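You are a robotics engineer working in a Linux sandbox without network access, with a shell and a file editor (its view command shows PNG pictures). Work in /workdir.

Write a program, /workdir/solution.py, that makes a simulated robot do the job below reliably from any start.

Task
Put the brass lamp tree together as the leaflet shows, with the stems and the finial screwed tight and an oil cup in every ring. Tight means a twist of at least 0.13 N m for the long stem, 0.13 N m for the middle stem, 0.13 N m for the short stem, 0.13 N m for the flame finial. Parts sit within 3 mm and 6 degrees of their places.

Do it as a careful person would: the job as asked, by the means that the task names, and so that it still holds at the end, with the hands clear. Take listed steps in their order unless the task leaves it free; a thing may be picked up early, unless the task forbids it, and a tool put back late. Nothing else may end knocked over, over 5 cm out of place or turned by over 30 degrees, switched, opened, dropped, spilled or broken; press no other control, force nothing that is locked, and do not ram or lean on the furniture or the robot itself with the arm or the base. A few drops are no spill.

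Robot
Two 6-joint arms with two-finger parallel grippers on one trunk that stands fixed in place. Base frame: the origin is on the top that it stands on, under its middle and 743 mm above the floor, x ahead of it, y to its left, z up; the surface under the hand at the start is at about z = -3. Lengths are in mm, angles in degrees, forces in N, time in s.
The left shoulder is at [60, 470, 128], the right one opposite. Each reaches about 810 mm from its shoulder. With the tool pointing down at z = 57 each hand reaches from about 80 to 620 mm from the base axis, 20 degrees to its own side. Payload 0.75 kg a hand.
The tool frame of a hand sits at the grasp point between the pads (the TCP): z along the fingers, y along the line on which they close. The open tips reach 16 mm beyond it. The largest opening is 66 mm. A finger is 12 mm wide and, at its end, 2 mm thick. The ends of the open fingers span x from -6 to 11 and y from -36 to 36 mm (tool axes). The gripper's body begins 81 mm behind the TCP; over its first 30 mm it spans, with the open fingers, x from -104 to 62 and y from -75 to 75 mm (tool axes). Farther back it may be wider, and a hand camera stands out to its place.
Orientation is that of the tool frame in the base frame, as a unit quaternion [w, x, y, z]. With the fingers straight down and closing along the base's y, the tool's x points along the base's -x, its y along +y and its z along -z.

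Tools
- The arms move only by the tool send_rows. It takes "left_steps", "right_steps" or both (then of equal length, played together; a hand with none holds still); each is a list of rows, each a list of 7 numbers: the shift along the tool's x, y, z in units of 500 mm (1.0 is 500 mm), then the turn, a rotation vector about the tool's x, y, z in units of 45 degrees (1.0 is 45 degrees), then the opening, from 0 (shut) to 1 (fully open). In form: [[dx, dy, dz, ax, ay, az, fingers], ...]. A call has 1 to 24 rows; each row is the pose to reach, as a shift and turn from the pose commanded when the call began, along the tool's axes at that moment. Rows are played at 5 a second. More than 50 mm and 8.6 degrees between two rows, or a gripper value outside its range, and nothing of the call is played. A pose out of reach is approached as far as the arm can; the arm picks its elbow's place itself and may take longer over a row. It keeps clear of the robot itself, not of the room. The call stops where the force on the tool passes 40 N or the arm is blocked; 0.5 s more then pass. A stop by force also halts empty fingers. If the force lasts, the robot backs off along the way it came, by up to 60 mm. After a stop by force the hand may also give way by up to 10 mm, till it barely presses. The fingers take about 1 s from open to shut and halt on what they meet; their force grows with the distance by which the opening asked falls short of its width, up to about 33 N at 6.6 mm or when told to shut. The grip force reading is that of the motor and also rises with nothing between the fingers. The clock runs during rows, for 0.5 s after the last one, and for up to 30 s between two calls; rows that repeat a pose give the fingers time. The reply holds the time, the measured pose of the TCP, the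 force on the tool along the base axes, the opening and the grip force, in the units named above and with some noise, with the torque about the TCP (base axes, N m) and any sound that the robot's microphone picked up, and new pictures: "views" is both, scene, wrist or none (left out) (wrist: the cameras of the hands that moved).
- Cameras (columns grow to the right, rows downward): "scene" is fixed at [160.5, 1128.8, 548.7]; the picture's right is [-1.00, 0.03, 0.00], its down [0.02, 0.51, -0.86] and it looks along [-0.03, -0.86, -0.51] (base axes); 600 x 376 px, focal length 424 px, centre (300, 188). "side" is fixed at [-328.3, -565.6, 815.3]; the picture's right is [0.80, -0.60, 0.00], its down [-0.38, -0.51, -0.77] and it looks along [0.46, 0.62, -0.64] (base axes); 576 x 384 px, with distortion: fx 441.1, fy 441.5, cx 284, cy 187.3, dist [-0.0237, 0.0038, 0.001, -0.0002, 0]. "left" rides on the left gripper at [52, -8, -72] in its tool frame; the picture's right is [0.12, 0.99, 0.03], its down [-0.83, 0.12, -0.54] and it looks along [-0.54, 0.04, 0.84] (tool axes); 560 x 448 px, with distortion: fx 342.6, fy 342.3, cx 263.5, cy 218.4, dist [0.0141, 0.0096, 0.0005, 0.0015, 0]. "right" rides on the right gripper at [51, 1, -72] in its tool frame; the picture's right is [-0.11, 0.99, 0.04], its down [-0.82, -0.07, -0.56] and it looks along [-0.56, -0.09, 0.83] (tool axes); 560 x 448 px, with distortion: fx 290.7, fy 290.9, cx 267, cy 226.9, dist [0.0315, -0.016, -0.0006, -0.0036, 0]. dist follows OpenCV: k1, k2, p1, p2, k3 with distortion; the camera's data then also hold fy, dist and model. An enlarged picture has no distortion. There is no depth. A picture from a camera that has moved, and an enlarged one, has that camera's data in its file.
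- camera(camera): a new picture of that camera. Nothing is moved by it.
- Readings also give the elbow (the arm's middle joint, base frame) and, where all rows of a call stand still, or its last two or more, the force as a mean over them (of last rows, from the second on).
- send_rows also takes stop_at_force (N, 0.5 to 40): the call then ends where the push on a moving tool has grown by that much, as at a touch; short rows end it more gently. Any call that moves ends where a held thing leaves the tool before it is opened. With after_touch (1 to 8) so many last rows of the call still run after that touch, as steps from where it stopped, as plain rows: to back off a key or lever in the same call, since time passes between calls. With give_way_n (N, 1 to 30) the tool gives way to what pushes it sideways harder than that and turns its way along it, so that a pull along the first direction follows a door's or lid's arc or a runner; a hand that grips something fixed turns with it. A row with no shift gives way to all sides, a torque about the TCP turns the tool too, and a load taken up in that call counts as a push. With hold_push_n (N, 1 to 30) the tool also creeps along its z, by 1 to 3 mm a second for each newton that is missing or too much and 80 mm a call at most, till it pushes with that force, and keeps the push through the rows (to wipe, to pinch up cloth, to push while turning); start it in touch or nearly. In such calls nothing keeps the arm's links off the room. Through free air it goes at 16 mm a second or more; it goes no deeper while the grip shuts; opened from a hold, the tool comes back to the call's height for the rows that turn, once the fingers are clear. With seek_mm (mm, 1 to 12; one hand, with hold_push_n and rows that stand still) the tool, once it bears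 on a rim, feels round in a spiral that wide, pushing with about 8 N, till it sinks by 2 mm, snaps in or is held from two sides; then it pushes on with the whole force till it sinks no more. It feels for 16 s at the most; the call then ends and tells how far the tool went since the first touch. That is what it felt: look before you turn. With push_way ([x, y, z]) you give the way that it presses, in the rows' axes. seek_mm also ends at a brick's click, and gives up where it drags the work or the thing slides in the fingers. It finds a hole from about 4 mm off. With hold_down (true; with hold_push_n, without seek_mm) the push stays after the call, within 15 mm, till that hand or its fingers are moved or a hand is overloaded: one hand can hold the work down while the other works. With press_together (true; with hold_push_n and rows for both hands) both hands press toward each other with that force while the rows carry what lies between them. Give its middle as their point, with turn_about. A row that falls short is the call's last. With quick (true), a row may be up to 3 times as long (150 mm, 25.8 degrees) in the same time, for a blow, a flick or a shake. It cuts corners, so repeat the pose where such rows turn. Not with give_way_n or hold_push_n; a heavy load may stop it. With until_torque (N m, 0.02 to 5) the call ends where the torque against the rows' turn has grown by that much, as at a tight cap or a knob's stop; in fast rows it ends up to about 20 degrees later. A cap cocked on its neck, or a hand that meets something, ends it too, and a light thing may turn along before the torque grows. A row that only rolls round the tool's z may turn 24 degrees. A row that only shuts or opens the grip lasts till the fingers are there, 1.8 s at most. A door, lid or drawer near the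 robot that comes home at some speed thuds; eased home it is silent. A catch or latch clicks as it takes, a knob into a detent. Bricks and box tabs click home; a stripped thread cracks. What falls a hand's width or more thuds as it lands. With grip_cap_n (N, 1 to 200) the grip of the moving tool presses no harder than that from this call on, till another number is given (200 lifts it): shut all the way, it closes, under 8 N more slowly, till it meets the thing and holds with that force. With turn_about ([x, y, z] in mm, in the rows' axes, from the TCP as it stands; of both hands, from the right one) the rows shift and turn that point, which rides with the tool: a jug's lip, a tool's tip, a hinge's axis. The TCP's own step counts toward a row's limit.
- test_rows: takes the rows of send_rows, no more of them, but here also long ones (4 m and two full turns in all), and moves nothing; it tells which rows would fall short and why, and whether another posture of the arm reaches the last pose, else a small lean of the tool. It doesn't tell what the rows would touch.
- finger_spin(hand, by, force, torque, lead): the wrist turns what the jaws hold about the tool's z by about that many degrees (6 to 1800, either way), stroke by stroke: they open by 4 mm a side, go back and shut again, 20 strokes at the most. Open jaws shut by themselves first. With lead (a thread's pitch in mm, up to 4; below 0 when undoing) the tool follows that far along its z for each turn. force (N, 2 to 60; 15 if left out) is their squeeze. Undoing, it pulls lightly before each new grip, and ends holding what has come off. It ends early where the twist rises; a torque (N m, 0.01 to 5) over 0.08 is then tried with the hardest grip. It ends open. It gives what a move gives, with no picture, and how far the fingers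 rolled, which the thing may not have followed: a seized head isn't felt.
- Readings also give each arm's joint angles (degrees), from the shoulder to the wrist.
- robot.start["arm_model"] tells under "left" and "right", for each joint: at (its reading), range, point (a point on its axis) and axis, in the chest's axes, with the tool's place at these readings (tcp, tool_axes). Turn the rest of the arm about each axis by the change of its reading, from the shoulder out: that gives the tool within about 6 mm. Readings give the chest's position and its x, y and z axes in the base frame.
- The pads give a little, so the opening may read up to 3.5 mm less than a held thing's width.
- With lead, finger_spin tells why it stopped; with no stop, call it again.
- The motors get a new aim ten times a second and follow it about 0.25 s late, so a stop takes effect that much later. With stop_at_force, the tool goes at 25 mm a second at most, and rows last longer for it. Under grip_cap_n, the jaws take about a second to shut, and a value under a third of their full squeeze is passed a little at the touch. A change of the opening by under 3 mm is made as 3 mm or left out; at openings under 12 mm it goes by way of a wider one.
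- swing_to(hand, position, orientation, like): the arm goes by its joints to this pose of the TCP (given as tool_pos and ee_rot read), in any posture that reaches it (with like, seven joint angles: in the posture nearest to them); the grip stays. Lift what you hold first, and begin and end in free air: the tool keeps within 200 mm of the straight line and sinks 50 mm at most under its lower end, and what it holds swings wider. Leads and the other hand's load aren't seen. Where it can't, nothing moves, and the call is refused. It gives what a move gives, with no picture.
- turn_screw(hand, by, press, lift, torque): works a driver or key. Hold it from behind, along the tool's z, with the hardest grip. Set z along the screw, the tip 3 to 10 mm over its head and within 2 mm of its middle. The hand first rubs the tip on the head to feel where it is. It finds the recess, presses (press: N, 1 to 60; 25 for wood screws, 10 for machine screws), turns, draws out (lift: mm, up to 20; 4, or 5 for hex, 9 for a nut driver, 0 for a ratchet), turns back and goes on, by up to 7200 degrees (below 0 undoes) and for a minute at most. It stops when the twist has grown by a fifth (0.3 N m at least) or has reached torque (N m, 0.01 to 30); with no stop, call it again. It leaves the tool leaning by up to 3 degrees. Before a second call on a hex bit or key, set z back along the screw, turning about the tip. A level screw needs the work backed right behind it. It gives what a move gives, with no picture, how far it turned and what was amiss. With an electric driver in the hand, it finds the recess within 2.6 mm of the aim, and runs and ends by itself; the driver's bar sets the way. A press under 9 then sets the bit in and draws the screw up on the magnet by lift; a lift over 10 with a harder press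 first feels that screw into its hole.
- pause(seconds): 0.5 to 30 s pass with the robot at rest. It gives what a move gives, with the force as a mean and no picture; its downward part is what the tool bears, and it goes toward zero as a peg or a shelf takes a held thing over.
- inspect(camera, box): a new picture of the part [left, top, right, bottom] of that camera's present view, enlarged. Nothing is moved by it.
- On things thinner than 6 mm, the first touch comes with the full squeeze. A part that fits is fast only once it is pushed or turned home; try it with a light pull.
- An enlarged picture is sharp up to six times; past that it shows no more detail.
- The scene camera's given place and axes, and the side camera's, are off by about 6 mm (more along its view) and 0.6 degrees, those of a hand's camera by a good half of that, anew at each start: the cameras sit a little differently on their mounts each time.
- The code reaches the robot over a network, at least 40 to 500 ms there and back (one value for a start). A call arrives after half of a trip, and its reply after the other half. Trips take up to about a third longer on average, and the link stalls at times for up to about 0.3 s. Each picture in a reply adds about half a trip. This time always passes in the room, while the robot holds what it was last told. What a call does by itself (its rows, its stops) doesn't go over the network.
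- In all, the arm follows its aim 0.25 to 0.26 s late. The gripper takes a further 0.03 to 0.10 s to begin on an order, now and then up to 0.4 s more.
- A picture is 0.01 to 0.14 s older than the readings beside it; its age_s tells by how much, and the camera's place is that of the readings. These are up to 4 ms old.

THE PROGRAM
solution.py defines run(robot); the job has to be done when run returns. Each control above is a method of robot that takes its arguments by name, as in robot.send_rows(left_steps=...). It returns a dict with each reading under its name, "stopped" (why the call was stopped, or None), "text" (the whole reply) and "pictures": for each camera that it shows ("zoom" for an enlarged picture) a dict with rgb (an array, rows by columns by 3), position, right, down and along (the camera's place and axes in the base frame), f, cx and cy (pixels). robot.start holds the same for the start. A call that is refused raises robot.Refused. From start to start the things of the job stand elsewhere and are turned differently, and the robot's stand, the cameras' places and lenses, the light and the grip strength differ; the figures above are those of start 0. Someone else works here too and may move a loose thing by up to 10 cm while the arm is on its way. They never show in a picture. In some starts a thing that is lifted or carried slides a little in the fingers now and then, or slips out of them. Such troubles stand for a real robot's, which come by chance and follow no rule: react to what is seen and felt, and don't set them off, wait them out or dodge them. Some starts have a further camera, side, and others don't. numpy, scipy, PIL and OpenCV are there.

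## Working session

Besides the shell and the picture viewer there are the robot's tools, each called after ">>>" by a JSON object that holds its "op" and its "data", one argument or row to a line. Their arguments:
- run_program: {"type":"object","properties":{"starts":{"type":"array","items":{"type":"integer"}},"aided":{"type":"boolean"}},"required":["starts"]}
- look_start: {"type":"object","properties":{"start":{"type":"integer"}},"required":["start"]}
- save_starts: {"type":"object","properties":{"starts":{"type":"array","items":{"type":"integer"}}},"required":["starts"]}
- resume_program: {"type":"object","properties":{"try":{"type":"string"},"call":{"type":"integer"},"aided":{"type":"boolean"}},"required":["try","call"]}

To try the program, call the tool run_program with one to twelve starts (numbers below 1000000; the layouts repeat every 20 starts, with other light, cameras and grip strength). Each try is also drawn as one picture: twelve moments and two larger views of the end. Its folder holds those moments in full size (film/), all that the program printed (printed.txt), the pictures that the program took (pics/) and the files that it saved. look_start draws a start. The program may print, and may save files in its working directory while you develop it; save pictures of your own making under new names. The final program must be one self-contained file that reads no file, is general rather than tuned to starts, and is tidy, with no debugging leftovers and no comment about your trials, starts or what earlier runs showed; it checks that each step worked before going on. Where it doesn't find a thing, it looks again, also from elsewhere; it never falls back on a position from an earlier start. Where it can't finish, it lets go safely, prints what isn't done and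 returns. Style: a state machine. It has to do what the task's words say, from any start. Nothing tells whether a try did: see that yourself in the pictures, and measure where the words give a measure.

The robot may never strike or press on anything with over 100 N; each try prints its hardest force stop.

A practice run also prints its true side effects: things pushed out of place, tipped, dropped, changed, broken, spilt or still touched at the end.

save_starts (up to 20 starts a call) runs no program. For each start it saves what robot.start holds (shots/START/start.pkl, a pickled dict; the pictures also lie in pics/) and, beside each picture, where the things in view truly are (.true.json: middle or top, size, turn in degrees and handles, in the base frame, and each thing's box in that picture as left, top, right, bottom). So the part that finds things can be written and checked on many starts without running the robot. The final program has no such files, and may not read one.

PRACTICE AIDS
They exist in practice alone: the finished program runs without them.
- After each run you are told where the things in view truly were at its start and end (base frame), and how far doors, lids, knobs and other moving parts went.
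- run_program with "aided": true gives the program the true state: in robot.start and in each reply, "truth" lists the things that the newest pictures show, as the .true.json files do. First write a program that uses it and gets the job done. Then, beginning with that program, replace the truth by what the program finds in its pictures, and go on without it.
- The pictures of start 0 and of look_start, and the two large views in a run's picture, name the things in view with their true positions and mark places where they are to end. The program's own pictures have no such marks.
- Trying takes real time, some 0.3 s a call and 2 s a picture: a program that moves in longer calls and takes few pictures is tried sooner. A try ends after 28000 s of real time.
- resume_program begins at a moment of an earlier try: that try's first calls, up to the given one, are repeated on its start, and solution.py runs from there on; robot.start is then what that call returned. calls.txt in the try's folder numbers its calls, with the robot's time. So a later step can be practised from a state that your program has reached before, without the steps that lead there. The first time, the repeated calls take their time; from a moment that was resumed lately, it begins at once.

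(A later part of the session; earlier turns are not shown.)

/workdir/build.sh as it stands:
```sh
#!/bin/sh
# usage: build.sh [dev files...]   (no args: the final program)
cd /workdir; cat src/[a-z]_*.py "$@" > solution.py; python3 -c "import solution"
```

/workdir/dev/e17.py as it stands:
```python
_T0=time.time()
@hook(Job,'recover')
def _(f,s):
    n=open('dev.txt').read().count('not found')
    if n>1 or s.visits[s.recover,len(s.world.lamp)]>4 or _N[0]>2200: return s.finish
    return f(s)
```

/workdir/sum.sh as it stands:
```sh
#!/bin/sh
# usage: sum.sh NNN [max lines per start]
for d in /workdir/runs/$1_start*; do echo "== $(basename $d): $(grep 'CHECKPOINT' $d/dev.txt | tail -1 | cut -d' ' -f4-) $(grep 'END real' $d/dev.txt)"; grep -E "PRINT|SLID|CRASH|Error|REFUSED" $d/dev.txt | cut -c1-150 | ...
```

>>> {"op": "run_program", "data": {
  "starts": [114,134]
}}

```text
start 114: the program ran to its end; ended at 212 s after 145 calls; force stops 0; side effects: none; picture: runs/035_start114/film.png
truly, at the start (base frame, mm): lamp foot middle [285.0, 136.0, 37.0], turned -87.0 degrees; drip dish middle [279.0, 291.0, 7.0], turned -83.0 degrees; lamp collar middle [323.0, -30.0, 7.0], turned -131.0 degrees; large lamp cross middle [266.0, 435.0, 5.0], turned -51.0 degrees; large oil cup middle [313.0, -367.0, 13.0], turned -105.0 degrees; large oil cup middle [440.0, -170.0, 13.0], turned -31.0 degrees; large oil cup middle [358.0, -306.0, 13.0], turned -101.0 degrees; large oil cup middle [442.0, 260.0, 13.0], turned 68.0 degrees; small lamp cross middle [181.0, -77.0, 5.0], turned 65.0 degrees; small oil cup middle [203.0, 652.0, 13.0], turned 41.0 degrees; small oil cup middle [81.0, -236.0, 13.0], turned 26.0 degrees; small oil cup middle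 [427.0, 72.0, 13.0], turned 170.0 degrees; small oil cup middle [405.0, -273.0, 13.0], turned 115.0 degrees; crown dish middle [422.0, -59.0, 5.0], turned -169.0 degrees; long stem middle [321.0, -192.0, 16.0], turned -143.0 degrees; middle stem middle [30.0, -341.0, 15.0], turned -13.0 degrees
truly, at the end (base frame, mm): lamp foot middle [285.0, 136.0, 37.0], turned -87.0 degrees; drip dish middle [279.0, 291.0, 7.0], turned -83.0 degrees; lamp collar middle [323.0, -30.0, 7.0], turned -131.0 degrees; large lamp cross middle [266.0, 435.0, 5.0], turned -51.0 degrees; large oil cup middle [313.0, -367.0, 13.0], turned -105.0 degrees; large oil cup middle [440.0, -170.0, 13.0], turned -31.0 degrees; large oil cup middle [358.0, -306.0, 13.0], turned -101.0 degrees; large oil cup middle [442.0, 260.0, 13.0], turned 68.0 degrees; small lamp cross middle [181.0, -77.0, 5.0], turned 65.0 degrees; small oil cup middle [203.0, 652.0, 13.0], turned 41.0 degrees; small oil cup middle [81.0, -236.0, 13.0], turned 26.0 degrees; small oil cup middle [427.0, 72.0, 13.0], turned 170.0 degrees; small oil cup middle [405.0, -273.0, 13.0], turned 115.0 degrees; crown dish middle [422.0, -59.0, 5.0], turned -169.0 degrees; long stem middle [321.0, -192.0, 16.0], turned -143.0 degrees; middle stem middle [246.0, 1.0, 37.0], turned -175.0 degrees

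start 134: the program ran to its end; ended at 250 s after 141 calls; force stops 0; side effects: none; picture: runs/035_start134/film.png
truly, at the start (base frame, mm): lamp foot middle [285.0, 136.0, 37.0], turned -87.0 degrees; drip dish middle [279.0, 291.0, 7.0], turned -83.0 degrees; lamp collar middle [323.0, -30.0, 7.0], turned -131.0 degrees; large lamp cross middle [266.0, 435.0, 5.0], turned -51.0 degrees; large oil cup middle [313.0, -367.0, 13.0], turned -105.0 degrees; large oil cup middle [440.0, -170.0, 13.0], turned -31.0 degrees; large oil cup middle [358.0, -306.0, 13.0], turned -101.0 degrees; large oil cup middle [442.0, 260.0, 13.0], turned 68.0 degrees; small lamp cross middle [181.0, -77.0, 5.0], turned 65.0 degrees; small oil cup middle [203.0, 652.0, 13.0], turned 41.0 degrees; small oil cup middle [81.0, -236.0, 13.0], turned 26.0 degrees; small oil cup middle [427.0, 72.0, 13.0], turned 170.0 degrees; small oil cup middle [405.0, -273.0, 13.0], turned 115.0 degrees; crown dish middle [422.0, -59.0, 5.0], turned -169.0 degrees; long stem middle [321.0, -192.0, 16.0], turned -143.0 degrees; middle stem middle [30.0, -341.0, 15.0], turned -13.0 degrees
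truly, at the end (base frame, mm): lamp foot middle [285.0, 136.0, 37.0], turned -87.0 degrees; drip dish middle [279.0, 291.0, 7.0], turned -83.0 degrees; lamp collar middle [323.0, -30.0, 7.0], turned -131.0 degrees; large lamp cross middle [266.0, 435.0, 5.0], turned -51.0 degrees; large oil cup middle [313.0, -367.0, 13.0], turned -105.0 degrees; large oil cup middle [440.0, -170.0, 13.0], turned -31.0 degrees; large oil cup middle [358.0, -306.0, 13.0], turned -101.0 degrees; large oil cup middle [442.0, 260.0, 13.0], turned 68.0 degrees; small lamp cross middle [181.0, -77.0, 5.0], turned 65.0 degrees; small oil cup middle [203.0, 652.0, 13.0], turned 41.0 degrees; small oil cup middle [81.0, -236.0, 13.0], turned 26.0 degrees; small oil cup middle [427.0, 72.0, 13.0], turned 170.0 degrees; small oil cup middle [405.0, -273.0, 13.0], turned 115.0 degrees; crown dish middle [422.0, -59.0, 5.0], turned -169.0 degrees; middle stem middle [247.0, 1.0, 37.0], turned -174.0 degrees; short stem middle [437.0, 637.0, 13.0], turned 13.0 degrees
```

```bash
cd /workdir && for r in 114 134; do sed -n '/SITE/,$p' runs/035_start$r/dev.txt | grep -E "PICK|PRINT|in hand|TEXT|CRASH|match.*middle|identify mid" | grep -v "so far" | sed 's/  */ /g' | cut -c1-150 | head -24; echo; done
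```

```text
[114 t156] PICK right middle stem 94.70 [ -10.5 -332.7 -12.9] cost 76.11 leans 30 30 to [ 200. -200. 17.4] 
[117 t163] match right middle stem 0.91 at [ -10.5 -332.7 17.4] off [-1.8 -0.1 -0.3 -0.1 -0.7 0.2]
[122 t171] match right middle stem 0.89 at [ -9.9 -333.4 60.9] off [ 0.1 0.7 0.3 -0.1 -0.2 -0.9]
[122 t171] in hand [22.7 0.1 23.4] axis [47.1 0.5 32.6] w 28.20
[124 t174] match right middle stem 0.85 at [ 198.7 -199.7 58.1] off [0. 0.3 0.2 0.3 0.1 0. ]
[124 t174] in hand [22.7 0.1 23.4] axis [46.9 0.5 32.9] w 28.20
[130 t184] match right middle stem 0.90 at [ 200.2 -200.4 17.1] off [ 4.7 2. -0.5 -0.7 -0.2 -1.2]
[130 t184] PICK right middle stem 94.70 [ 204.9 -198.4 -69.1] cost 38.16 leans 50 45 to [240. 0. -0.3] 
[132 t189] match right middle stem 0.87 at [ 204.9 -198.4 17.1] off [-0.4 -0.4 0.9 -0.2 -0.1 0.1]
[137 t197] match right middle stem 0.85 at [ 203.2 -199.1 60.6] off [-0.3 0.1 -0.8 -0.3 -0.1 0.4]
[137 t197] in hand [ 3.3 -0.2 11.8] axis [ 40.1 0.2 -40.9] w 29.40
[139 t203] match right middle stem 0.85 at [240. -1.3 40.2] off [ 0. 0.5 -0.6 -0. 0.3 0. ]
[139 t203] in hand [ 3.2 -0.1 12.4] axis [ 40.3 0.2 -40.7] w 29.40
[145 t212] match right middle stem 0.91 at [241.1 1.2 0.1] off [-0.5 0.5 -0.3 -0. -0.1 0. ]

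[108 t183] PICK right middle stem 94.70 [ -11.7 -333. -12.8] cost 75.74 leans 25 25 to [ 200. -200. 18.1] 
[111 t191] match right middle stem 0.86 at [ -11.7 -333. 18.1] off [-0.1 -1. -0.9 -0.2 -0.7 0.1]
[116 t200] match right middle stem 0.93 at [ -11.4 -334.4 61.9] off [ 0.3 0.5 0.8 0.2 1. -0.7]
[116 t200] in hand [24.3 0. 21.8] axis [49.3 0.7 29.2] w 28.10
[118 t204] match right middle stem 0.90 at [ 200.5 -201.1 58.5] off [-0.2 0.4 -0.3 -0.2 -0.1 0. ]
[118 t204] in hand [24.3 -0. 22. ] axis [49.5 0.8 28.8] w 28.10
[124 t214] match right middle stem 0.85 at [ 199.3 -199.1 18.1] off [ 4.3 1.6 -0.1 -0.5 -0.1 -0.8]
[124 t214] PICK right middle stem 94.70 [ 203.7 -197.6 -68.3] cost 37.78 leans 50 45 to [240. 0. 0.7] 
[126 t220] match right middle stem 0.89 at [ 203.7 -197.6 18.1] off [ 0.7 -0.3 0.2 -0.2 -0. -0.4]
[133 t233] match right middle stem 0.87 at [ 201.4 -198.4 60.8] off [-0.5 0.6 -0.7 -0.5 -0.2 -0.2]
[133 t233] in hand [ 4.3 -0.4 11.5] axis [ 39.5 0.3 -41.5] w 29.20
[135 t238] match right middle stem 0.94 at [238.7 -1.8 40.5] off [-0.1 0.1 -0.7 -0.3 0.5 -0. ]
[135 t238] in hand [ 4. -0.4 12.2] axis [ 39.7 0.2 -41.3] w 29.20
[141 t250] match right middle stem 0.86 at [240.8 1. 0.7] off [-0.5 0.1 -0.6 0.1 -0. 0. ]
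```

```bash
cd /workdir && ./build.sh dev/hooks.py dev/e17.py && rm -rf runs/033_*/pics runs/02[0-6]_*/pics; df -h /workdir | tail -1
```

```text
/dev/vda        252G  7.4G   74G  10% /
```

>>> {"op": "run_program", "data": {
  "starts": [142,143,145,147,148,149,150,153,154,156,157,158]
}}

```text
start 142: the program ran to its end; ended at 2259 s after 1571 calls; force stops 0; side effects: none; picture: runs/036_start142/film.png
truly, at the start (base frame, mm): lamp foot middle [270.0, -15.0, 29.0], turned -80.0 degrees; drip dish middle [254.0, 157.0, -1.0], turned -53.0 degrees; lamp collar middle [436.0, -84.0, -1.0], turned -74.0 degrees; large lamp cross middle [270.0, 276.0, -4.0], turned -44.0 degrees; large oil cup middle [218.0, -459.0, 4.0], turned 73.0 degrees; large oil cup middle [382.0, -195.0, 4.0], turned -178.0 degrees; large oil cup middle [437.0, -414.0, 4.0], turned 18.0 degrees; large oil cup middle [385.0, 34.0, 4.0], turned 50.0 degrees; small lamp cross middle [262.0, -172.0, -4.0], turned -28.0 degrees; small oil cup middle [473.0, -495.0, 4.0], turned -64.0 degrees; small oil cup middle [293.0, -474.0, 4.0], turned -124.0 degrees; small oil cup middle [227.0, 470.0, 4.0], turned 110.0 degrees; small oil cup middle [296.0, 437.0, 4.0], turned -120.0 degrees; crown dish middle [157.0, -321.0, -4.0], turned -17.0 degrees; long stem middle [256.0, -402.0, 7.0], turned -19.0 degrees; middle stem middle [427.0, -257.0, 6.0], turned 16.0 degrees
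truly, at the end (base frame, mm): lamp foot middle [207.0, -60.0, 29.0], turned -85.0 degrees; drip dish middle [206.0, -60.0, 34.0], turned -81.0 degrees; lamp collar middle [207.0, -59.0, 48.0], turned -162.0 degrees; large lamp cross middle [207.0, -60.0, 127.0], turned 26.0 degrees; large oil cup middle [132.0, -96.0, 138.0], turned 118.0 degrees; large oil cup middle [171.0, 15.0, 138.0], turned 17.0 degrees; large oil cup middle [243.0, -135.0, 138.0], turned 123.0 degrees; large oil cup middle [282.0, -24.0, 138.0], turned 34.0 degrees; small lamp cross middle [207.0, -60.0, 192.0], turned -17.0 degrees; small oil cup middle [256.0, -76.0, 203.0], turned 53.0 degrees; small oil cup middle [157.0, -45.0, 203.0], turned 126.0 degrees; small oil cup middle [192.0, -110.0, 203.0], turned -133.0 degrees; small oil cup middle [222.0, -11.0, 203.0], turned 108.0 degrees; crown dish middle [206.0, -60.0, 242.0], turned -128.0 degrees; long stem middle [207.0, -60.0, 99.0], turned -14.0 degrees; middle stem middle [207.0, -60.0, 170.0], turned -168.0 degrees

start 143: the program ran to its end; ended at 2327 s after 1556 calls; force stops 0; side effects: none; picture: runs/036_start143/film.png
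truly, at the start (base frame, mm): lamp foot middle [299.0, -88.0, 33.0], turned -94.0 degrees; drip dish middle [291.0, 57.0, 6.0], turned -104.0 degrees; lamp collar middle [307.0, -347.0, 6.0], turned -50.0 degrees; large lamp cross middle [331.0, 244.0, 4.0], turned -53.0 degrees; large oil cup middle [183.0, 80.0, 11.0], turned 16.0 degrees; large oil cup middle [434.0, -139.0, 11.0], turned -152.0 degrees; large oil cup middle [383.0, 85.0, 11.0], turned -72.0 degrees; large oil cup middle [299.0, -249.0, 11.0], turned -77.0 degrees; small lamp cross middle [102.0, -174.0, 4.0], turned 151.0 degrees; small oil cup middle [297.0, -416.0, 11.0], turned -71.0 degrees; small oil cup middle [201.0, -299.0, 11.0], turned -131.0 degrees; small oil cup middle [432.0, -240.0, 11.0], turned 128.0 degrees; small oil cup middle [370.0, -404.0, 11.0], turned -140.0 degrees; crown dish middle [515.0, -457.0, 4.0], turned 115.0 degrees; long stem middle [386.0, -323.0, 13.0], turned 109.0 degrees; middle stem middle [404.0, -23.0, 12.0], turned -59.0 degrees
truly, at the end (base frame, mm): lamp foot middle [298.0, -90.0, 32.0], turned -99.0 degrees; drip dish middle [297.0, -89.0, 37.0], turned -121.0 degrees; lamp collar middle [298.0, -90.0, 50.0], turned -33.0 degrees; large lamp cross middle [298.0, -90.0, 121.0], turned -59.0 degrees; large oil cup middle [259.0, -26.0, 130.0], turned -118.0 degrees; large oil cup middle [361.0, -51.0, 130.0], turned 86.0 degrees; large oil cup middle [336.0, -153.0, 130.0], turned -11.0 degrees; large oil cup middle [234.0, -128.0, 130.0], turned -81.0 degrees; small lamp cross middle [297.0, -90.0, 178.0], turned -103.0 degrees; small oil cup middle [308.0, -44.0, 188.0], turned 129.0 degrees; small oil cup middle [343.0, -100.0, 188.0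], turned 84.0 degrees; small oil cup middle [287.0, -135.0, 188.0], turned 45.0 degrees; small oil cup middle [252.0, -79.0, 188.0], turned -158.0 degrees; crown dish middle [298.0, -89.0, 223.0], turned -142.0 degrees; long stem middle [298.0, -90.0, 96.0], turned -49.0 degrees; middle stem middle [298.0, -90.0, 159.0], turned 139.0 degrees

start 145: the program ran to its end; ended at 2326 s after 1531 calls; force stops 0; side effects: none; picture: runs/036_start145/film.png
truly, at the start (base frame, mm): lamp foot middle [272.0, 103.0, 37.0], turned -103.0 degrees; drip dish middle [252.0, 267.0, 6.0], turned -171.0 degrees; lamp collar middle [365.0, 54.0, 6.0], turned -11.0 degrees; large lamp cross middle [296.0, 447.0, 4.0], turned -12.0 degrees; large oil cup middle [310.0, -243.0, 12.0], turned -4.0 degrees; large oil cup middle [391.0, 652.0, 12.0], turned 80.0 degrees; large oil cup middle [106.0, -307.0, 12.0], turned -3.0 degrees; large oil cup middle [414.0, 214.0, 12.0], turned -10.0 degrees; small lamp cross middle [163.0, -77.0, 4.0], turned -96.0 degrees; small oil cup middle [304.0, -46.0, 12.0], turned 73.0 degrees; small oil cup middle [372.0, -201.0, 12.0], turned 103.0 degrees; small oil cup middle [-36.0, -79.0, 12.0], turned -48.0 degrees; small oil cup middle [105.0, -181.0, 12.0], turned -34.0 degrees; crown dish middle [167.0, -361.0, 4.0], turned -177.0 degrees; long stem middle [387.0, -114.0, 15.0], turned -25.0 degrees; middle stem middle [79.0, 68.0, 13.0], turned -116.0 degrees
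truly, at the end (base frame, mm): lamp foot middle [273.0, 107.0, 36.0], turned -102.0 degrees; drip dish middle [273.0, 106.0, 41.0], turned -140.0 degrees; lamp collar middle [273.0, 106.0, 56.0], turned 25.0 degrees; large lamp cross middle [273.0, 107.0, 136.0], turned 140.0 degrees; large oil cup middle [218.0, 42.0, 147.0], turned 100.0 degrees; large oil cup middle [337.0, 52.0, 147.0], turned -157.0 degrees; large oil cup middle [328.0, 171.0, 147.0], turned 71.0 degrees; large oil cup middle [208.0, 161.0, 147.0], turned 20.0 degrees; small lamp cross middle [272.0, 107.0, 202.0], turned -174.0 degrees; small oil cup middle [325.0, 113.0, 213.0], turned -33.0 degrees; small oil cup middle [278.0, 55.0, 213.0], turned 33.0 degrees; small oil cup middle [266.0, 160.0, 213.0], turned -71.0 degrees; small oil cup middle [220.0, 102.0, 213.0], turned 36.0 degrees; crown dish middle [272.0, 107.0, 253.0], turned -122.0 degrees; long stem middle [273.0, 107.0, 108.0], turned -35.0 degrees; middle stem middle [273.0, 107.0, 180.0], turned 72.0 degrees

start 147: the program ran to its end; ended at 2219 s after 1368 calls; force stops 0; side effects: none; picture: runs/036_start147/film.png
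truly, at the start (base frame, mm): lamp foot middle [271.0, 127.0, 34.0], turned -101.0 degrees; drip dish middle [259.0, 296.0, 4.0], turned -128.0 degrees; lamp collar middle [176.0, -192.0, 4.0], turned -150.0 degrees; large lamp cross middle [459.0, 408.0, 2.0], turned -99.0 degrees; large oil cup middle [392.0, -341.0, 10.0], turned -60.0 degrees; large oil cup middle [446.0, 630.0, 10.0], turned -9.0 degrees; large oil cup middle [102.0, -143.0, 10.0], turned 164.0 degrees; large oil cup middle [305.0, -164.0, 10.0], turned 28.0 degrees; small lamp cross middle [228.0, -5.0, 2.0], turned -69.0 degrees; small oil cup middle [423.0, 265.0, 10.0], turned -165.0 degrees; small oil cup middle [20.0, -95.0, 10.0], turned 62.0 degrees; small oil cup middle [219.0, 668.0, 10.0], turned 131.0 degrees; small oil cup middle [34.0, -291.0, 10.0], turned 19.0 degrees; crown dish middle [298.0, -286.0, 2.0], turned -83.0 degrees; long stem middle [359.0, 49.0, 13.0], turned -111.0 degrees; middle stem middle [351.0, -70.0, 12.0], turned 6.0 degrees
truly, at the end (base frame, mm): lamp foot middle [192.0, 147.0, 34.0], turned -98.0 degrees; drip dish middle [193.0, 147.0, 39.0], turned 73.0 degrees; lamp collar middle [193.0, 146.0, 53.0], turned 119.0 degrees; large lamp cross middle [193.0, 147.0, 132.0], turned 51.0 degrees; large oil cup middle [140.0, 83.0, 143.0], turned -57.0 degrees; large oil cup middle [128.0, 199.0, 143.0], turned -58.0 degrees; large oil cup middle [257.0, 95.0, 143.0], turned -120.0 degrees; large oil cup middle [245.0, 211.0, 143.0], turned -43.0 degrees; small lamp cross middle [192.0, 148.0, 197.0], turned -83.0 degrees; small oil cup middle [243.0, 155.0, 208.0], turned 7.0 degrees; small oil cup middle [199.0, 96.0, 208.0], turned 133.0 degrees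; small oil cup middle [141.0, 141.0, 208.0], turned -159.0 degrees; small oil cup middle [186.0, 199.0, 208.0], turned 31.0 degrees; crown dish middle [193.0, 147.0, 247.0], turned -43.0 degrees; long stem middle [192.0, 147.0, 104.0], turned -51.0 degrees; middle stem middle [192.0, 147.0, 175.0], turned -97.0 degrees

start 148: the program ran to its end; ended at 2228 s after 1545 calls; force stops 0; side effects: none; picture: runs/036_start148/film.png
truly, at the start (base frame, mm): lamp foot middle [255.0, 42.0, 34.0], turned -101.0 degrees; drip dish middle [298.0, 178.0, 5.0], turned -102.0 degrees; lamp collar middle [168.0, -323.0, 5.0], turned 112.0 degrees; large lamp cross middle [255.0, 378.0, 3.0], turned -38.0 degrees; large oil cup middle [310.0, -242.0, 11.0], turned -26.0 degrees; large oil cup middle [251.0, -463.0, 11.0], turned 44.0 degrees; large oil cup middle [411.0, 130.0, 11.0], turned -54.0 degrees; large oil cup middle [396.0, -320.0, 11.0], turned 3.0 degrees; small lamp cross middle [212.0, -134.0, 3.0], turned -48.0 degrees; small oil cup middle [458.0, 0.0, 11.0], turned 45.0 degrees; small oil cup middle [32.0, 125.0, 11.0], turned -166.0 degrees; small oil cup middle [349.0, -195.0, 11.0], turned -140.0 degrees; small oil cup middle [358.0, -276.0, 11.0], turned -91.0 degrees; crown dish middle [299.0, -343.0, 3.0], turned 63.0 degrees; long stem middle [104.0, 120.0, 13.0], turned -142.0 degrees; middle stem middle [327.0, -47.0, 12.0], turned -100.0 degrees
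truly, at the end (base frame, mm): lamp foot middle [232.0, 68.0, 34.0], turned -101.0 degrees; drip dish middle [232.0, 68.0, 39.0], turned 94.0 degrees; lamp collar middle [232.0, 68.0, 53.0], turned -93.0 degrees; large lamp cross middle [232.0, 68.0, 129.0], turned 140.0 degrees; large oil cup middle [283.0, 130.0, 140.0], turned 40.0 degrees; large oil cup middle [180.0, 7.0, 140.0], turned 150.0 degrees; large oil cup middle [170.0, 120.0, 140.0], turned -31.0 degrees; large oil cup middle [293.0, 17.0, 140.0], turned 45.0 degrees; small lamp cross middle [232.0, 68.0, 191.0], turned 5.0 degrees; small oil cup middle [183.0, 63.0, 202.0], turned 57.0 degrees; small oil cup middle [228.0, 118.0, 202.0], turned 170.0 degrees; small oil cup middle [237.0, 18.0, 202.0], turned -122.0 degrees; small oil cup middle [282.0, 73.0, 202.0], turned 179.0 degrees; crown dish middle [232.0, 69.0, 240.0], turned -8.0 degrees; long stem middle [232.0, 68.0, 102.0], turned 134.0 degrees; middle stem middle [232.0, 68.0, 170.0], turned -122.0 degrees

start 149: the program ran to its end; ended at 2005 s after 1393 calls; force stops 0; side effects: none; picture: runs/036_start149/film.png
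truly, at the start (base frame, mm): lamp foot middle [309.0, -175.0, 36.0], turned -103.0 degrees; drip dish middle [113.0, -295.0, 6.0], turned -100.0 degrees; lamp collar middle [303.0, -539.0, 6.0], turned -26.0 degrees; large lamp cross middle [270.0, 149.0, 4.0], turned -49.0 degrees; large oil cup middle [548.0, -449.0, 11.0], turned -104.0 degrees; large oil cup middle [497.0, -374.0, 11.0], turned -130.0 degrees; large oil cup middle [449.0, -139.0, 11.0], turned 74.0 degrees; large oil cup middle [203.0, -617.0, 11.0], turned -20.0 degrees; small lamp cross middle [411.0, -7.0, 4.0], turned 138.0 degrees; small oil cup middle [307.0, -345.0, 11.0], turned 61.0 degrees; small oil cup middle [340.0, -289.0, 11.0], turned -28.0 degrees; small oil cup middle [324.0, -632.0, 11.0], turned 69.0 degrees; small oil cup middle [171.0, -127.0, 11.0], turned 127.0 degrees; crown dish middle [407.0, -416.0, 4.0], turned 99.0 degrees; long stem middle [498.0, -211.0, 14.0], turned 74.0 degrees; middle stem middle [407.0, -615.0, 13.0], turned -129.0 degrees
truly, at the end (base frame, mm): lamp foot middle [308.0, -176.0, 36.0], turned -103.0 degrees; drip dish middle [308.0, -176.0, 41.0], turned -169.0 degrees; lamp collar middle [308.0, -175.0, 55.0], turned 62.0 degrees; large lamp cross middle [308.0, -176.0, 135.0], turned -52.0 degrees; large oil cup middle [360.0, -241.0, 146.0], turned -133.0 degrees; large oil cup middle [243.0, -228.0, 146.0], turned -165.0 degrees; large oil cup middle [374.0, -124.0, 146.0], turned -79.0 degrees; large oil cup middle [257.0, -111.0, 146.0], turned -120.0 degrees; small lamp cross middle [308.0, -176.0, 199.0], turned 85.0 degrees; small oil cup middle [312.0, -124.0, 210.0], turned 49.0 degrees; small oil cup middle [256.0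, -172.0, 210.0], turned 41.0 degrees; small oil cup middle [304.0, -228.0, 210.0], turned -25.0 degrees; small oil cup middle [359.0, -180.0, 210.0], turned 156.0 degrees; crown dish middle [308.0, -176.0, 249.0], turned 114.0 degrees; long stem middle [308.0, -176.0, 106.0], turned -13.0 degrees; middle stem middle [308.0, -176.0, 177.0], turned 35.0 degrees

start 150: the program ran to its end; ended at 2085 s after 1394 calls; force stops 0; side effects: none; picture: runs/036_start150/film.png
truly, at the start (base frame, mm): lamp foot middle [319.0, -121.0, 28.0], turned -71.0 degrees; drip dish middle [306.0, 46.0, -2.0], turned -84.0 degrees; lamp collar middle [394.0, -218.0, -2.0], turned 142.0 degrees; large lamp cross middle [285.0, 222.0, -4.0], turned -24.0 degrees; large oil cup middle [77.0, 251.0, 3.0], turned 90.0 degrees; large oil cup middle [220.0, -451.0, 3.0], turned 108.0 degrees; large oil cup middle [424.0, -380.0, 3.0], turned 131.0 degrees; large oil cup middle [461.0, -55.0, 3.0], turned -70.0 degrees; small lamp cross middle [275.0, -271.0, -4.0], turned -6.0 degrees; small oil cup middle [583.0, -374.0, 3.0], turned -63.0 degrees; small oil cup middle [466.0, -229.0, 3.0], turned 23.0 degrees; small oil cup middle [442.0, 446.0, 3.0], turned 56.0 degrees; small oil cup middle [180.0, -142.0, 3.0], turned -37.0 degrees; crown dish middle [215.0, -549.0, -4.0], turned 152.0 degrees; long stem middle [165.0, -19.0, 6.0], turned -28.0 degrees; middle stem middle [459.0, -322.0, 5.0], turned -8.0 degrees
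truly, at the end (base frame, mm): lamp foot middle [318.0, -128.0, 27.0], turned -74.0 degrees; drip dish middle [318.0, -127.0, 32.0], turned -81.0 degrees; lamp collar middle [317.0, -128.0, 47.0], turned 104.0 degrees; large lamp cross middle [318.0, -127.0, 125.0], turned -125.0 degrees; large oil cup middle [386.0, -175.0, 136.0], turned 85.0 degrees; large oil cup middle [366.0, -60.0, 136.0], turned -57.0 degrees; large oil cup middle [271.0, -195.0, 136.0], turned 179.0 degrees; large oil cup middle [250.0, -80.0, 136.0], turned -22.0 degrees; small lamp cross middle [317.0, -128.0, 189.0], turned 10.0 degrees; small oil cup middle [368.0, -119.0, 200.0], turned -161.0 degrees; small oil cup middle [266.0, -136.0, 200.0], turned 57.0 degrees; small oil cup middle [308.0, -76.0, 200.0], turned -115.0 degrees; small oil cup middle [326.0, -178.0, 200.0], turned -130.0 degrees; crown dish middle [318.0, -128.0, 239.0], turned 142.0 degrees; long stem middle [318.0, -128.0, 97.0], turned -134.0 degrees; middle stem middle [318.0, -128.0, 168.0], turned -147.0 degrees

start 153: the program ran to its end; ended at 2106 s after 1553 calls; force stops 1, the hardest at 40 N; side effects: none; picture: runs/036_start153/film.png
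truly, at the start (base frame, mm): lamp foot middle [268.0, 128.0, 33.0], turned -122.0 degrees; drip dish middle [284.0, 309.0, 2.0], turned -104.0 degrees; lamp collar middle [159.0, -128.0, 2.0], turned 37.0 degrees; large lamp cross middle [270.0, 488.0, 0.0], turned 173.0 degrees; large oil cup middle [511.0, 373.0, 8.0], turned 12.0 degrees; large oil cup middle [433.0, 603.0, 8.0], turned -161.0 degrees; large oil cup middle [291.0, -312.0, 8.0], turned -87.0 degrees; large oil cup middle [436.0, 116.0, 8.0], turned 86.0 degrees; small lamp cross middle [209.0, 3.0, 0.0], turned -55.0 degrees; small oil cup middle [15.0, -115.0, 8.0], turned -112.0 degrees; small oil cup middle [351.0, -133.0, 8.0], turned -20.0 degrees; small oil cup middle [100.0, 226.0, 8.0], turned -113.0 degrees; small oil cup middle [488.0, 177.0, 8.0], turned 130.0 degrees; crown dish middle [56.0, -263.0, 0.0], turned -154.0 degrees; long stem middle [370.0, -263.0, 11.0], turned 77.0 degrees; middle stem middle [290.0, -240.0, 10.0], turned -142.0 degrees
truly, at the end (base frame, mm): lamp foot middle [268.0, 131.0, 32.0], turned -122.0 degrees; drip dish middle [268.0, 131.0, 37.0], turned 107.0 degrees; lamp collar middle [268.0, 130.0, 52.0], turned 30.0 degrees; large lamp cross middle [268.0, 131.0, 131.0], turned -108.0 degrees; large oil cup middle [348.0, 106.0, 142.0], turned 110.0 degrees; large oil cup middle [294.0, 210.0, 142.0], turned -153.0 degrees; large oil cup middle [243.0, 51.0, 142.0], turned -105.0 degrees; large oil cup middle [189.0, 156.0, 142.0], turned 12.0 degrees; small lamp cross middle [268.0, 131.0, 196.0], turned -153.0 degrees; small oil cup middle [315.0, 155.0, 207.0], turned 87.0 degrees; small oil cup middle [221.0, 108.0, 207.0], turned -85.0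 degrees; small oil cup middle [245.0, 178.0, 207.0], turned -97.0 degrees; small oil cup middle [292.0, 85.0, 207.0], turned 96.0 degrees; crown dish middle [269.0, 131.0, 246.0], turned -164.0 degrees; long stem middle [268.0, 131.0, 103.0], turned 40.0 degrees; middle stem middle [268.0, 131.0, 174.0], turned -174.0 degrees

start 154: the program ran to its end; ended at 2510 s after 1478 calls; force stops 0; side effects: none; picture: runs/036_start154/film.png
truly, at the start (base frame, mm): lamp foot middle [285.0, 136.0, 37.0], turned -87.0 degrees; drip dish middle [279.0, 291.0, 7.0], turned -83.0 degrees; lamp collar middle [323.0, -30.0, 7.0], turned -131.0 degrees; large lamp cross middle [266.0, 435.0, 5.0], turned -51.0 degrees; large oil cup middle [313.0, -367.0, 13.0], turned -105.0 degrees; large oil cup middle [440.0, -170.0, 13.0], turned -31.0 degrees; large oil cup middle [358.0, -306.0, 13.0], turned -101.0 degrees; large oil cup middle [442.0, 260.0, 13.0], turned 68.0 degrees; small lamp cross middle [181.0, -77.0, 5.0], turned 65.0 degrees; small oil cup middle [203.0, 652.0, 13.0], turned 41.0 degrees; small oil cup middle [81.0, -236.0, 13.0], turned 26.0 degrees; small oil cup middle [427.0, 72.0, 13.0], turned 170.0 degrees; small oil cup middle [405.0, -273.0, 13.0], turned 115.0 degrees; crown dish middle [422.0, -59.0, 5.0], turned -169.0 degrees; long stem middle [321.0, -192.0, 16.0], turned -143.0 degrees; middle stem middle [30.0, -341.0, 15.0], turned -13.0 degrees
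truly, at the end (base frame, mm): lamp foot middle [284.0, 140.0, 37.0], turned -87.0 degrees; drip dish middle [284.0, 139.0, 41.0], turned 131.0 degrees; lamp collar middle [284.0, 139.0, 56.0], turned -63.0 degrees; large lamp cross middle [284.0, 140.0, 133.0], turned -90.0 degrees; large oil cup middle [285.0, 222.0, 144.0], turned 174.0 degrees; large oil cup middle [283.0, 59.0, 144.0], turned 14.0 degrees; large oil cup middle [366.0, 140.0, 144.0], turned -119.0 degrees; large oil cup middle [203.0, 141.0, 144.0], turned -15.0 degrees; small lamp cross middle [284.0, 140.0, 197.0], turned 135.0 degrees; small oil cup middle [320.0, 104.0, 207.0], turned 131.0 degrees; small oil cup middle [320.0, 176.0, 207.0], turned -4.0 degrees; small oil cup middle [248.0, 176.0, 207.0], turned 37.0 degrees; small oil cup middle [248.0, 104.0, 207.0], turned 50.0 degrees; crown dish middle [284.0, 140.0, 246.0], turned -123.0 degrees; long stem middle [284.0, 140.0, 106.0], turned -156.0 degrees; middle stem middle [284.0, 140.0, 175.0], turned -178.0 degrees

start 156: the program ran to its end; ended at 2095 s after 1435 calls; force stops 0; side effects: none; picture: runs/036_start156/film.png
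truly, at the start (base frame, mm): lamp foot middle [258.0, 126.0, 33.0], turned -93.0 degrees; drip dish middle [218.0, 304.0, 2.0], turned -111.0 degrees; lamp collar middle [369.0, -375.0, 2.0], turned 108.0 degrees; large lamp cross middle [260.0, 467.0, 0.0], turned -47.0 degrees; large oil cup middle [22.0, -282.0, 8.0], turned 30.0 degrees; large oil cup middle [256.0, -219.0, 8.0], turned -19.0 degrees; large oil cup middle [304.0, -318.0, 8.0], turned -55.0 degrees; large oil cup middle [424.0, 183.0, 8.0], turned 62.0 degrees; small lamp cross middle [219.0, -30.0, 0.0], turned -48.0 degrees; small oil cup middle [225.0, -338.0, 8.0], turned -65.0 degrees; small oil cup middle [438.0, -269.0, 8.0], turned -166.0 degrees; small oil cup middle [501.0, -97.0, 8.0], turned -77.0 degrees; small oil cup middle [423.0, -46.0, 8.0], turned 160.0 degrees; crown dish middle [59.0, -140.0, 0.0], turned -151.0 degrees; long stem middle [108.0, 181.0, 11.0], turned -16.0 degrees; middle stem middle [303.0, 627.0, 10.0], turned -49.0 degrees
truly, at the end (base frame, mm): lamp foot middle [255.0, 130.0, 33.0], turned -91.0 degrees; drip dish middle [256.0, 130.0, 38.0], turned 170.0 degrees; lamp collar middle [256.0, 130.0, 52.0], turned 92.0 degrees; large lamp cross middle [255.0, 131.0, 133.0], turned -93.0 degrees; large oil cup middle [261.0, 215.0, 144.0], turned 111.0 degrees; large oil cup middle [341.0, 126.0, 144.0], turned -102.0 degrees; large oil cup middle [251.0, 46.0, 144.0], turned -7.0 degrees; large oil cup middle [171.0, 136.0, 144.0], turned -69.0 degrees; small lamp cross middle [255.0, 130.0, 199.0], turned 43.0 degrees; small oil cup middle [216.0, 94.0, 210.0], turned -157.0 degrees; small oil cup middle [294.0, 166.0, 210.0], turned -29.0 degrees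; small oil cup middle [290.0, 91.0, 210.0], turned -83.0 degrees; small oil cup middle [219.0, 169.0, 210.0], turned 121.0 degrees; crown dish middle [256.0, 131.0, 250.0], turned -166.0 degrees; long stem middle [255.0, 130.0, 104.0], turned 87.0 degrees; middle stem middle [255.0, 130.0, 176.0], turned 93.0 degrees

start 157: the program ran to its end; ended at 737 s after 431 calls; force stops 0; side effects: none; picture: runs/036_start157/film.png
truly, at the start (base frame, mm): lamp foot middle [244.0, 118.0, 26.0], turned -80.0 degrees; drip dish middle [149.0, -52.0, -1.0], turned -83.0 degrees; lamp collar middle [355.0, 59.0, -1.0], turned -4.0 degrees; large lamp cross middle [258.0, 443.0, -3.0], turned -58.0 degrees; large oil cup middle [98.0, 78.0, 4.0], turned -99.0 degrees; large oil cup middle [88.0, -162.0, 4.0], turned 155.0 degrees; large oil cup middle [207.0, -325.0, 4.0], turned -103.0 degrees; large oil cup middle [400.0, 127.0, 4.0], turned -108.0 degrees; small lamp cross middle [192.0, 286.0, -3.0], turned -47.0 degrees; small oil cup middle [399.0, 265.0, 4.0], turned -51.0 degrees; small oil cup middle [341.0, 630.0, 4.0], turned -23.0 degrees; small oil cup middle [446.0, -209.0, 4.0], turned 148.0 degrees; small oil cup middle [194.0, -239.0, 4.0], turned 52.0 degrees; crown dish middle [100.0, -320.0, -3.0], turned 154.0 degrees; long stem middle [104.0, 170.0, 7.0], turned 54.0 degrees; middle stem middle [336.0, -17.0, 6.0], turned 10.0 degrees
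truly, at the end (base frame, mm): lamp foot middle [244.0, 117.0, 26.0], turned -80.0 degrees; drip dish middle [455.0, 431.0, -1.0], turned -67.0 degrees; lamp collar middle [355.0, 59.0, -1.0], turned -4.0 degrees; large lamp cross middle [258.0, 443.0, -3.0], turned -58.0 degrees; large oil cup middle [98.0, 78.0, 4.0], turned -99.0 degrees; large oil cup middle [88.0, -162.0, 4.0], turned 155.0 degrees; large oil cup middle [207.0, -325.0, 4.0], turned -103.0 degrees; large oil cup middle [400.0, 127.0, 4.0], turned -108.0 degrees; small lamp cross middle [192.0, 286.0, -3.0], turned -47.0 degrees; small oil cup middle [399.0, 265.0, 4.0], turned -51.0 degrees; small oil cup middle [341.0, 630.0, 4.0], turned -23.0 degrees; small oil cup middle [446.0, -209.0, 4.0], turned 148.0 degrees; small oil cup middle [194.0, -239.0, 4.0], turned 52.0 degrees; crown dish middle [100.0, -320.0, -3.0], turned 154.0 degrees; long stem middle [104.0, 170.0, 7.0], turned 54.0 degrees; middle stem middle [336.0, -17.0, 6.0], turned 10.0 degrees

start 158: the program ran to its end; ended at 2506 s after 1459 calls; force stops 0; side effects: none; picture: runs/036_start158/film.png
truly, at the start (base frame, mm): lamp foot middle [285.0, 126.0, 29.0], turned -104.0 degrees; drip dish middle [195.0, 302.0, 1.0], turned -12.0 degrees; lamp collar middle [238.0, -189.0, 1.0], turned -111.0 degrees; large lamp cross middle [448.0, 436.0, -1.0], turned -16.0 degrees; large oil cup middle [65.0, -188.0, 6.0], turned -175.0 degrees; large oil cup middle [18.0, -244.0, 6.0], turned -10.0 degrees; large oil cup middle [443.0, -158.0, 6.0], turned 35.0 degrees; large oil cup middle [444.0, 223.0, 6.0], turned 76.0 degrees; small lamp cross middle [227.0, -33.0, -1.0], turned -82.0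 degrees; small oil cup middle [237.0, -235.0, 6.0], turned -90.0 degrees; small oil cup middle [254.0, 521.0, 6.0], turned -140.0 degrees; small oil cup middle [241.0, -307.0, 6.0], turned 17.0 degrees; small oil cup middle [450.0, -284.0, 6.0], turned 7.0 degrees; crown dish middle [318.0, -205.0, -1.0], turned -52.0 degrees; long stem middle [227.0, -419.0, 9.0], turned 38.0 degrees; middle stem middle [376.0, 32.0, 8.0], turned 43.0 degrees
truly, at the end (base frame, mm): lamp foot middle [282.0, 129.0, 28.0], turned -102.0 degrees; drip dish middle [283.0, 129.0, 33.0], turned -44.0 degrees; lamp collar middle [282.0, 129.0, 46.0], turned 146.0 degrees; large lamp cross middle [282.0, 129.0, 119.0], turned 116.0 degrees; large oil cup middle [315.0, 60.0, 129.0], turned -132.0 degrees; large oil cup middle [351.0, 162.0, 129.0], turned -52.0 degrees; large oil cup middle [214.0, 96.0, 129.0], turned 2.0 degrees; large oil cup middle [250.0, 198.0, 129.0], turned 98.0 degrees; small lamp cross middle [282.0, 129.0, 178.0], turned 70.0 degrees; small oil cup middle [299.0, 174.0, 188.0], turned -167.0 degrees; small oil cup middle [238.0, 146.0, 188.0], turned 100.0 degrees; small oil cup middle [327.0, 113.0, 188.0], turned -100.0 degrees; small oil cup middle [266.0, 85.0, 188.0], turned 142.0 degrees; crown dish middle [282.0, 129.0, 224.0], turned -11.0 degrees; long stem middle [282.0, 129.0, 93.0], turned -125.0 degrees; middle stem middle [282.0, 129.0, 158.0], turned -163.0 degrees
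```

```bash
cd /workdir && ls && ./sum.sh 036 | cut -c1-200 | head -80
```

```text
build.sh
dev
lg.sh
mo.sh
mont.py
pics
res.sh
runs
shots
solution.py
src
src_c5
src_c6
src_c7
start0
sum.sh
tr.py
== 036_start142: ON 18 finial [1571 t2259] END real 3799.54 cpu 85.92
[455 t658] PRINT Trouble: the large cross is not where it was
[563 t844] PRINT Trouble: the left arm was stopped: stopped in row 8 (left hand): the held thing left the tool; the commanded pose is now the measured
[624 t960] PRINT Trouble: the right arm was stopped: stopped in row 9 (right hand): the held thing left the tool; the commanded pose is now the measur
[929 t1397] PRINT Trouble: the left arm was stopped: stopped in row 7 (left hand): the held thing left the tool; the commanded pose is now the measure
[1571 t2259] PRINT The lamp is together.
== 036_start143: ON 18 finial [1556 t2327] END real 3814.68 cpu 63.11
[984 t1509] SLID short stem [-0.5  4.   1.6 -0.7 -0.7  1. ]
[1556 t2327] PRINT The lamp is together.
== 036_start145: ON 18 finial [1531 t2326] END real 3813.24 cpu 99.63
[194 t301] PRINT Trouble: the right arm was stopped: stopped in row 13 (right hand): the held thing left the tool; the commanded pose is now the measu
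[761 t1202] PRINT Trouble: the lamp is not where it was
[1196 t1842] PRINT Trouble: the left arm was stopped: stopped in row 8 (left hand): the held thing left the tool; the commanded pose is now the measur
[1233 t1906] PRINT Trouble: the left arm was stopped: stopped in row 8 (left hand): the held thing left the tool; the commanded pose is now the measur
[1271 t1987] PRINT Trouble: the left arm was stopped: stopped in row 7 (left hand): the held thing left the tool; the commanded pose is now the measur
[1276 t1996] PRINT Trouble: the finial is not where it was
== 036_start147: ON 18 finial [1368 t2219] END real 3448.52 cpu 84.31
[221 t361] PRINT Trouble: the lamp is not where it was
[1368 t2219] PRINT The lamp is together.
== 036_start148: ON 18 finial [1545 t2228] END real 3717.79 cpu 83.26
[517 t776] PRINT Trouble: the right arm was stopped: stopped in row 6 (right hand): the held thing left the tool; the commanded pose is now the measur
[540 t811] PRINT Trouble: the right arm was stopped: stopped in row 14 (right hand): the held thing left the tool; the commanded pose is now the measu
[568 t869] PRINT Trouble: the right arm was stopped: stopped in row 8 (right hand): the held thing left the tool; the commanded pose is now the measur
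[601 t925] PRINT Trouble: the large cup is not where it was
[959 t1457] PRINT Trouble: the right arm was stopped: stopped in row 7 (right hand): the held thing left the tool; the commanded pose is now the measu
[1545 t2228] PRINT The lamp is together.
== 036_start149: ON 18 finial [1393 t2005] END real 3099.38 cpu 61.01
[234 t391] SLID long stem [-2.9 -3.3 -4.2  3.  -2.7  0. ]
[236 t393] PRINT Trouble: the long stem sits askew in the fingers
[240 t400] SLID long stem [ 3.3 -0.3  0.2  0.2  1.8  0.1]
[258 t426] PRINT Trouble: the right arm was stopped: stopped in row 8 (right hand): the held thing left the tool; the commanded pose is now the measur
[515 t767] SLID large cross [ 1.  -0.2 -2.9  1.1  0.7  0.5]
[1102 t1616] PRINT Trouble: the right arm was stopped: stopped in row 13 (right hand): the held thing left the tool; the commanded pose is now the mea
== 036_start150: ON 18 finial [1394 t2085] END real 3324.27 cpu 52.50
[144 t229] PRINT Trouble: the fingers missed the collar
[1394 t2085] PRINT The lamp is together.
== 036_start153: ON 18 finial [1553 t2106] END real 3811.23 cpu 56.33
[434 t592] PRINT Trouble: the left arm was stopped: stopped in row 7 (left hand): the force on the tool passed its limit at 40 N (the readings are fro
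[439 t602] PRINT Trouble: the large cross is not where it was
[1165 t1690] PRINT Trouble: the finial is not on its stud
[1553 t2106] PRINT The lamp is together.
== 036_start154: ON 18 finial [1478 t2510] END real 3973.81 cpu 82.85
[1478 t2510] PRINT The lamp is together.
== 036_start156: ON 18 finial [1435 t2095] END real 3321.22 cpu 101.43
[185 t282] SLID collar [ 2.2  0.1 -1.7 -0.3 15.5  0. ]
[554 t786] PRINT Trouble: the large cup is not where it was
[559 t795] PRINT Trouble: the large cup is not where it was
[985 t1463] PRINT Trouble: the large cup is not where it was
[988 t1468] PRINT Trouble: the left arm did not get where it was sent
[989 t1469] PRINT Trouble: the left arm did not get where it was sent
== 036_start157: site [431 t737] END real 880.48 cpu 73.43
[114 t153] PRINT Trouble: the large cup is not where it was
[147 t202] PRINT Trouble: the large cup is not where it was
[171 t235] PRINT Trouble: the drip dish is not where it was
[201 t289] PRINT Trouble: the lamp is not where it was
[254 t396] PRINT Trouble: the lamp is not where it was
[328 t535] PRINT Trouble: the lamp is not where it was
== 036_start158: ON 18 finial [1459 t2506] END real 3908.50 cpu 74.65
[134 t228] PRINT Trouble: the left arm was stopped: stopped in row 8 (left hand): the held thing left the tool; the commanded pose is now the measured
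[738 t1263] PRINT Trouble: the left arm was stopped: stopped in row 7 (left hand): the held thing left the tool; the commanded pose is now the measure
[843 t1465] PRINT Trouble: the right arm was stopped: stopped in row 8 (right hand): the held thing left the tool; the commanded pose is now the measu
[1222 t2155] SLID finial [-0.2 -1.9  5.8  4.8  0.2 -0. ]
[1225 t2158] PRINT Trouble: the finial sits askew in the fingers
[1459 t2506] PRINT The lamp is together.
```

```bash
cd /workdir && cat lg.sh sum.sh; wc -l src/*; ls runs | tail -14
```

```text
#!/bin/sh
# usage: lg.sh RUN from to [exclude-regex]
grep -vE "stops so far: [0-9]+, the hardest at [0-9]+ N$|${4:-XXXX}" /workdir/runs/$1/dev.txt | awk -F'[][ ]' -v a=$2 -v b=$3 '$2>=a && $2<=b' | sed 's/  */ /g' | cut -c1-${5:-170}
#!/bin/sh
# usage: sum.sh NNN [max lines per start]
for d in /workdir/runs/$1_start*; do echo "== $(basename $d): $(grep 'CHECKPOINT' $d/dev.txt | tail -1 | cut -d' ' -f4-) $(grep 'END real' $d/dev.txt)"; grep -E "PRINT|SLID|CRASH|Error|REFUSED" $d/dev.txt | cut -c1-150 | head -${2:-6}; done
   113 src/a_geom.py
   113 src/b_parts.py
   190 src/c_vision.py
   204 src/d_model.py
   166 src/e_arm.py
   367 src/f_world.py
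   282 src/g_plan.py
   338 src/h_hand.py
   308 src/i_job.py
  2081 total
035_start114
035_start134
036_start142
036_start143
036_start145
036_start147
036_start148
036_start149
036_start150
036_start153
036_start154
036_start156
036_start157
036_start158
```

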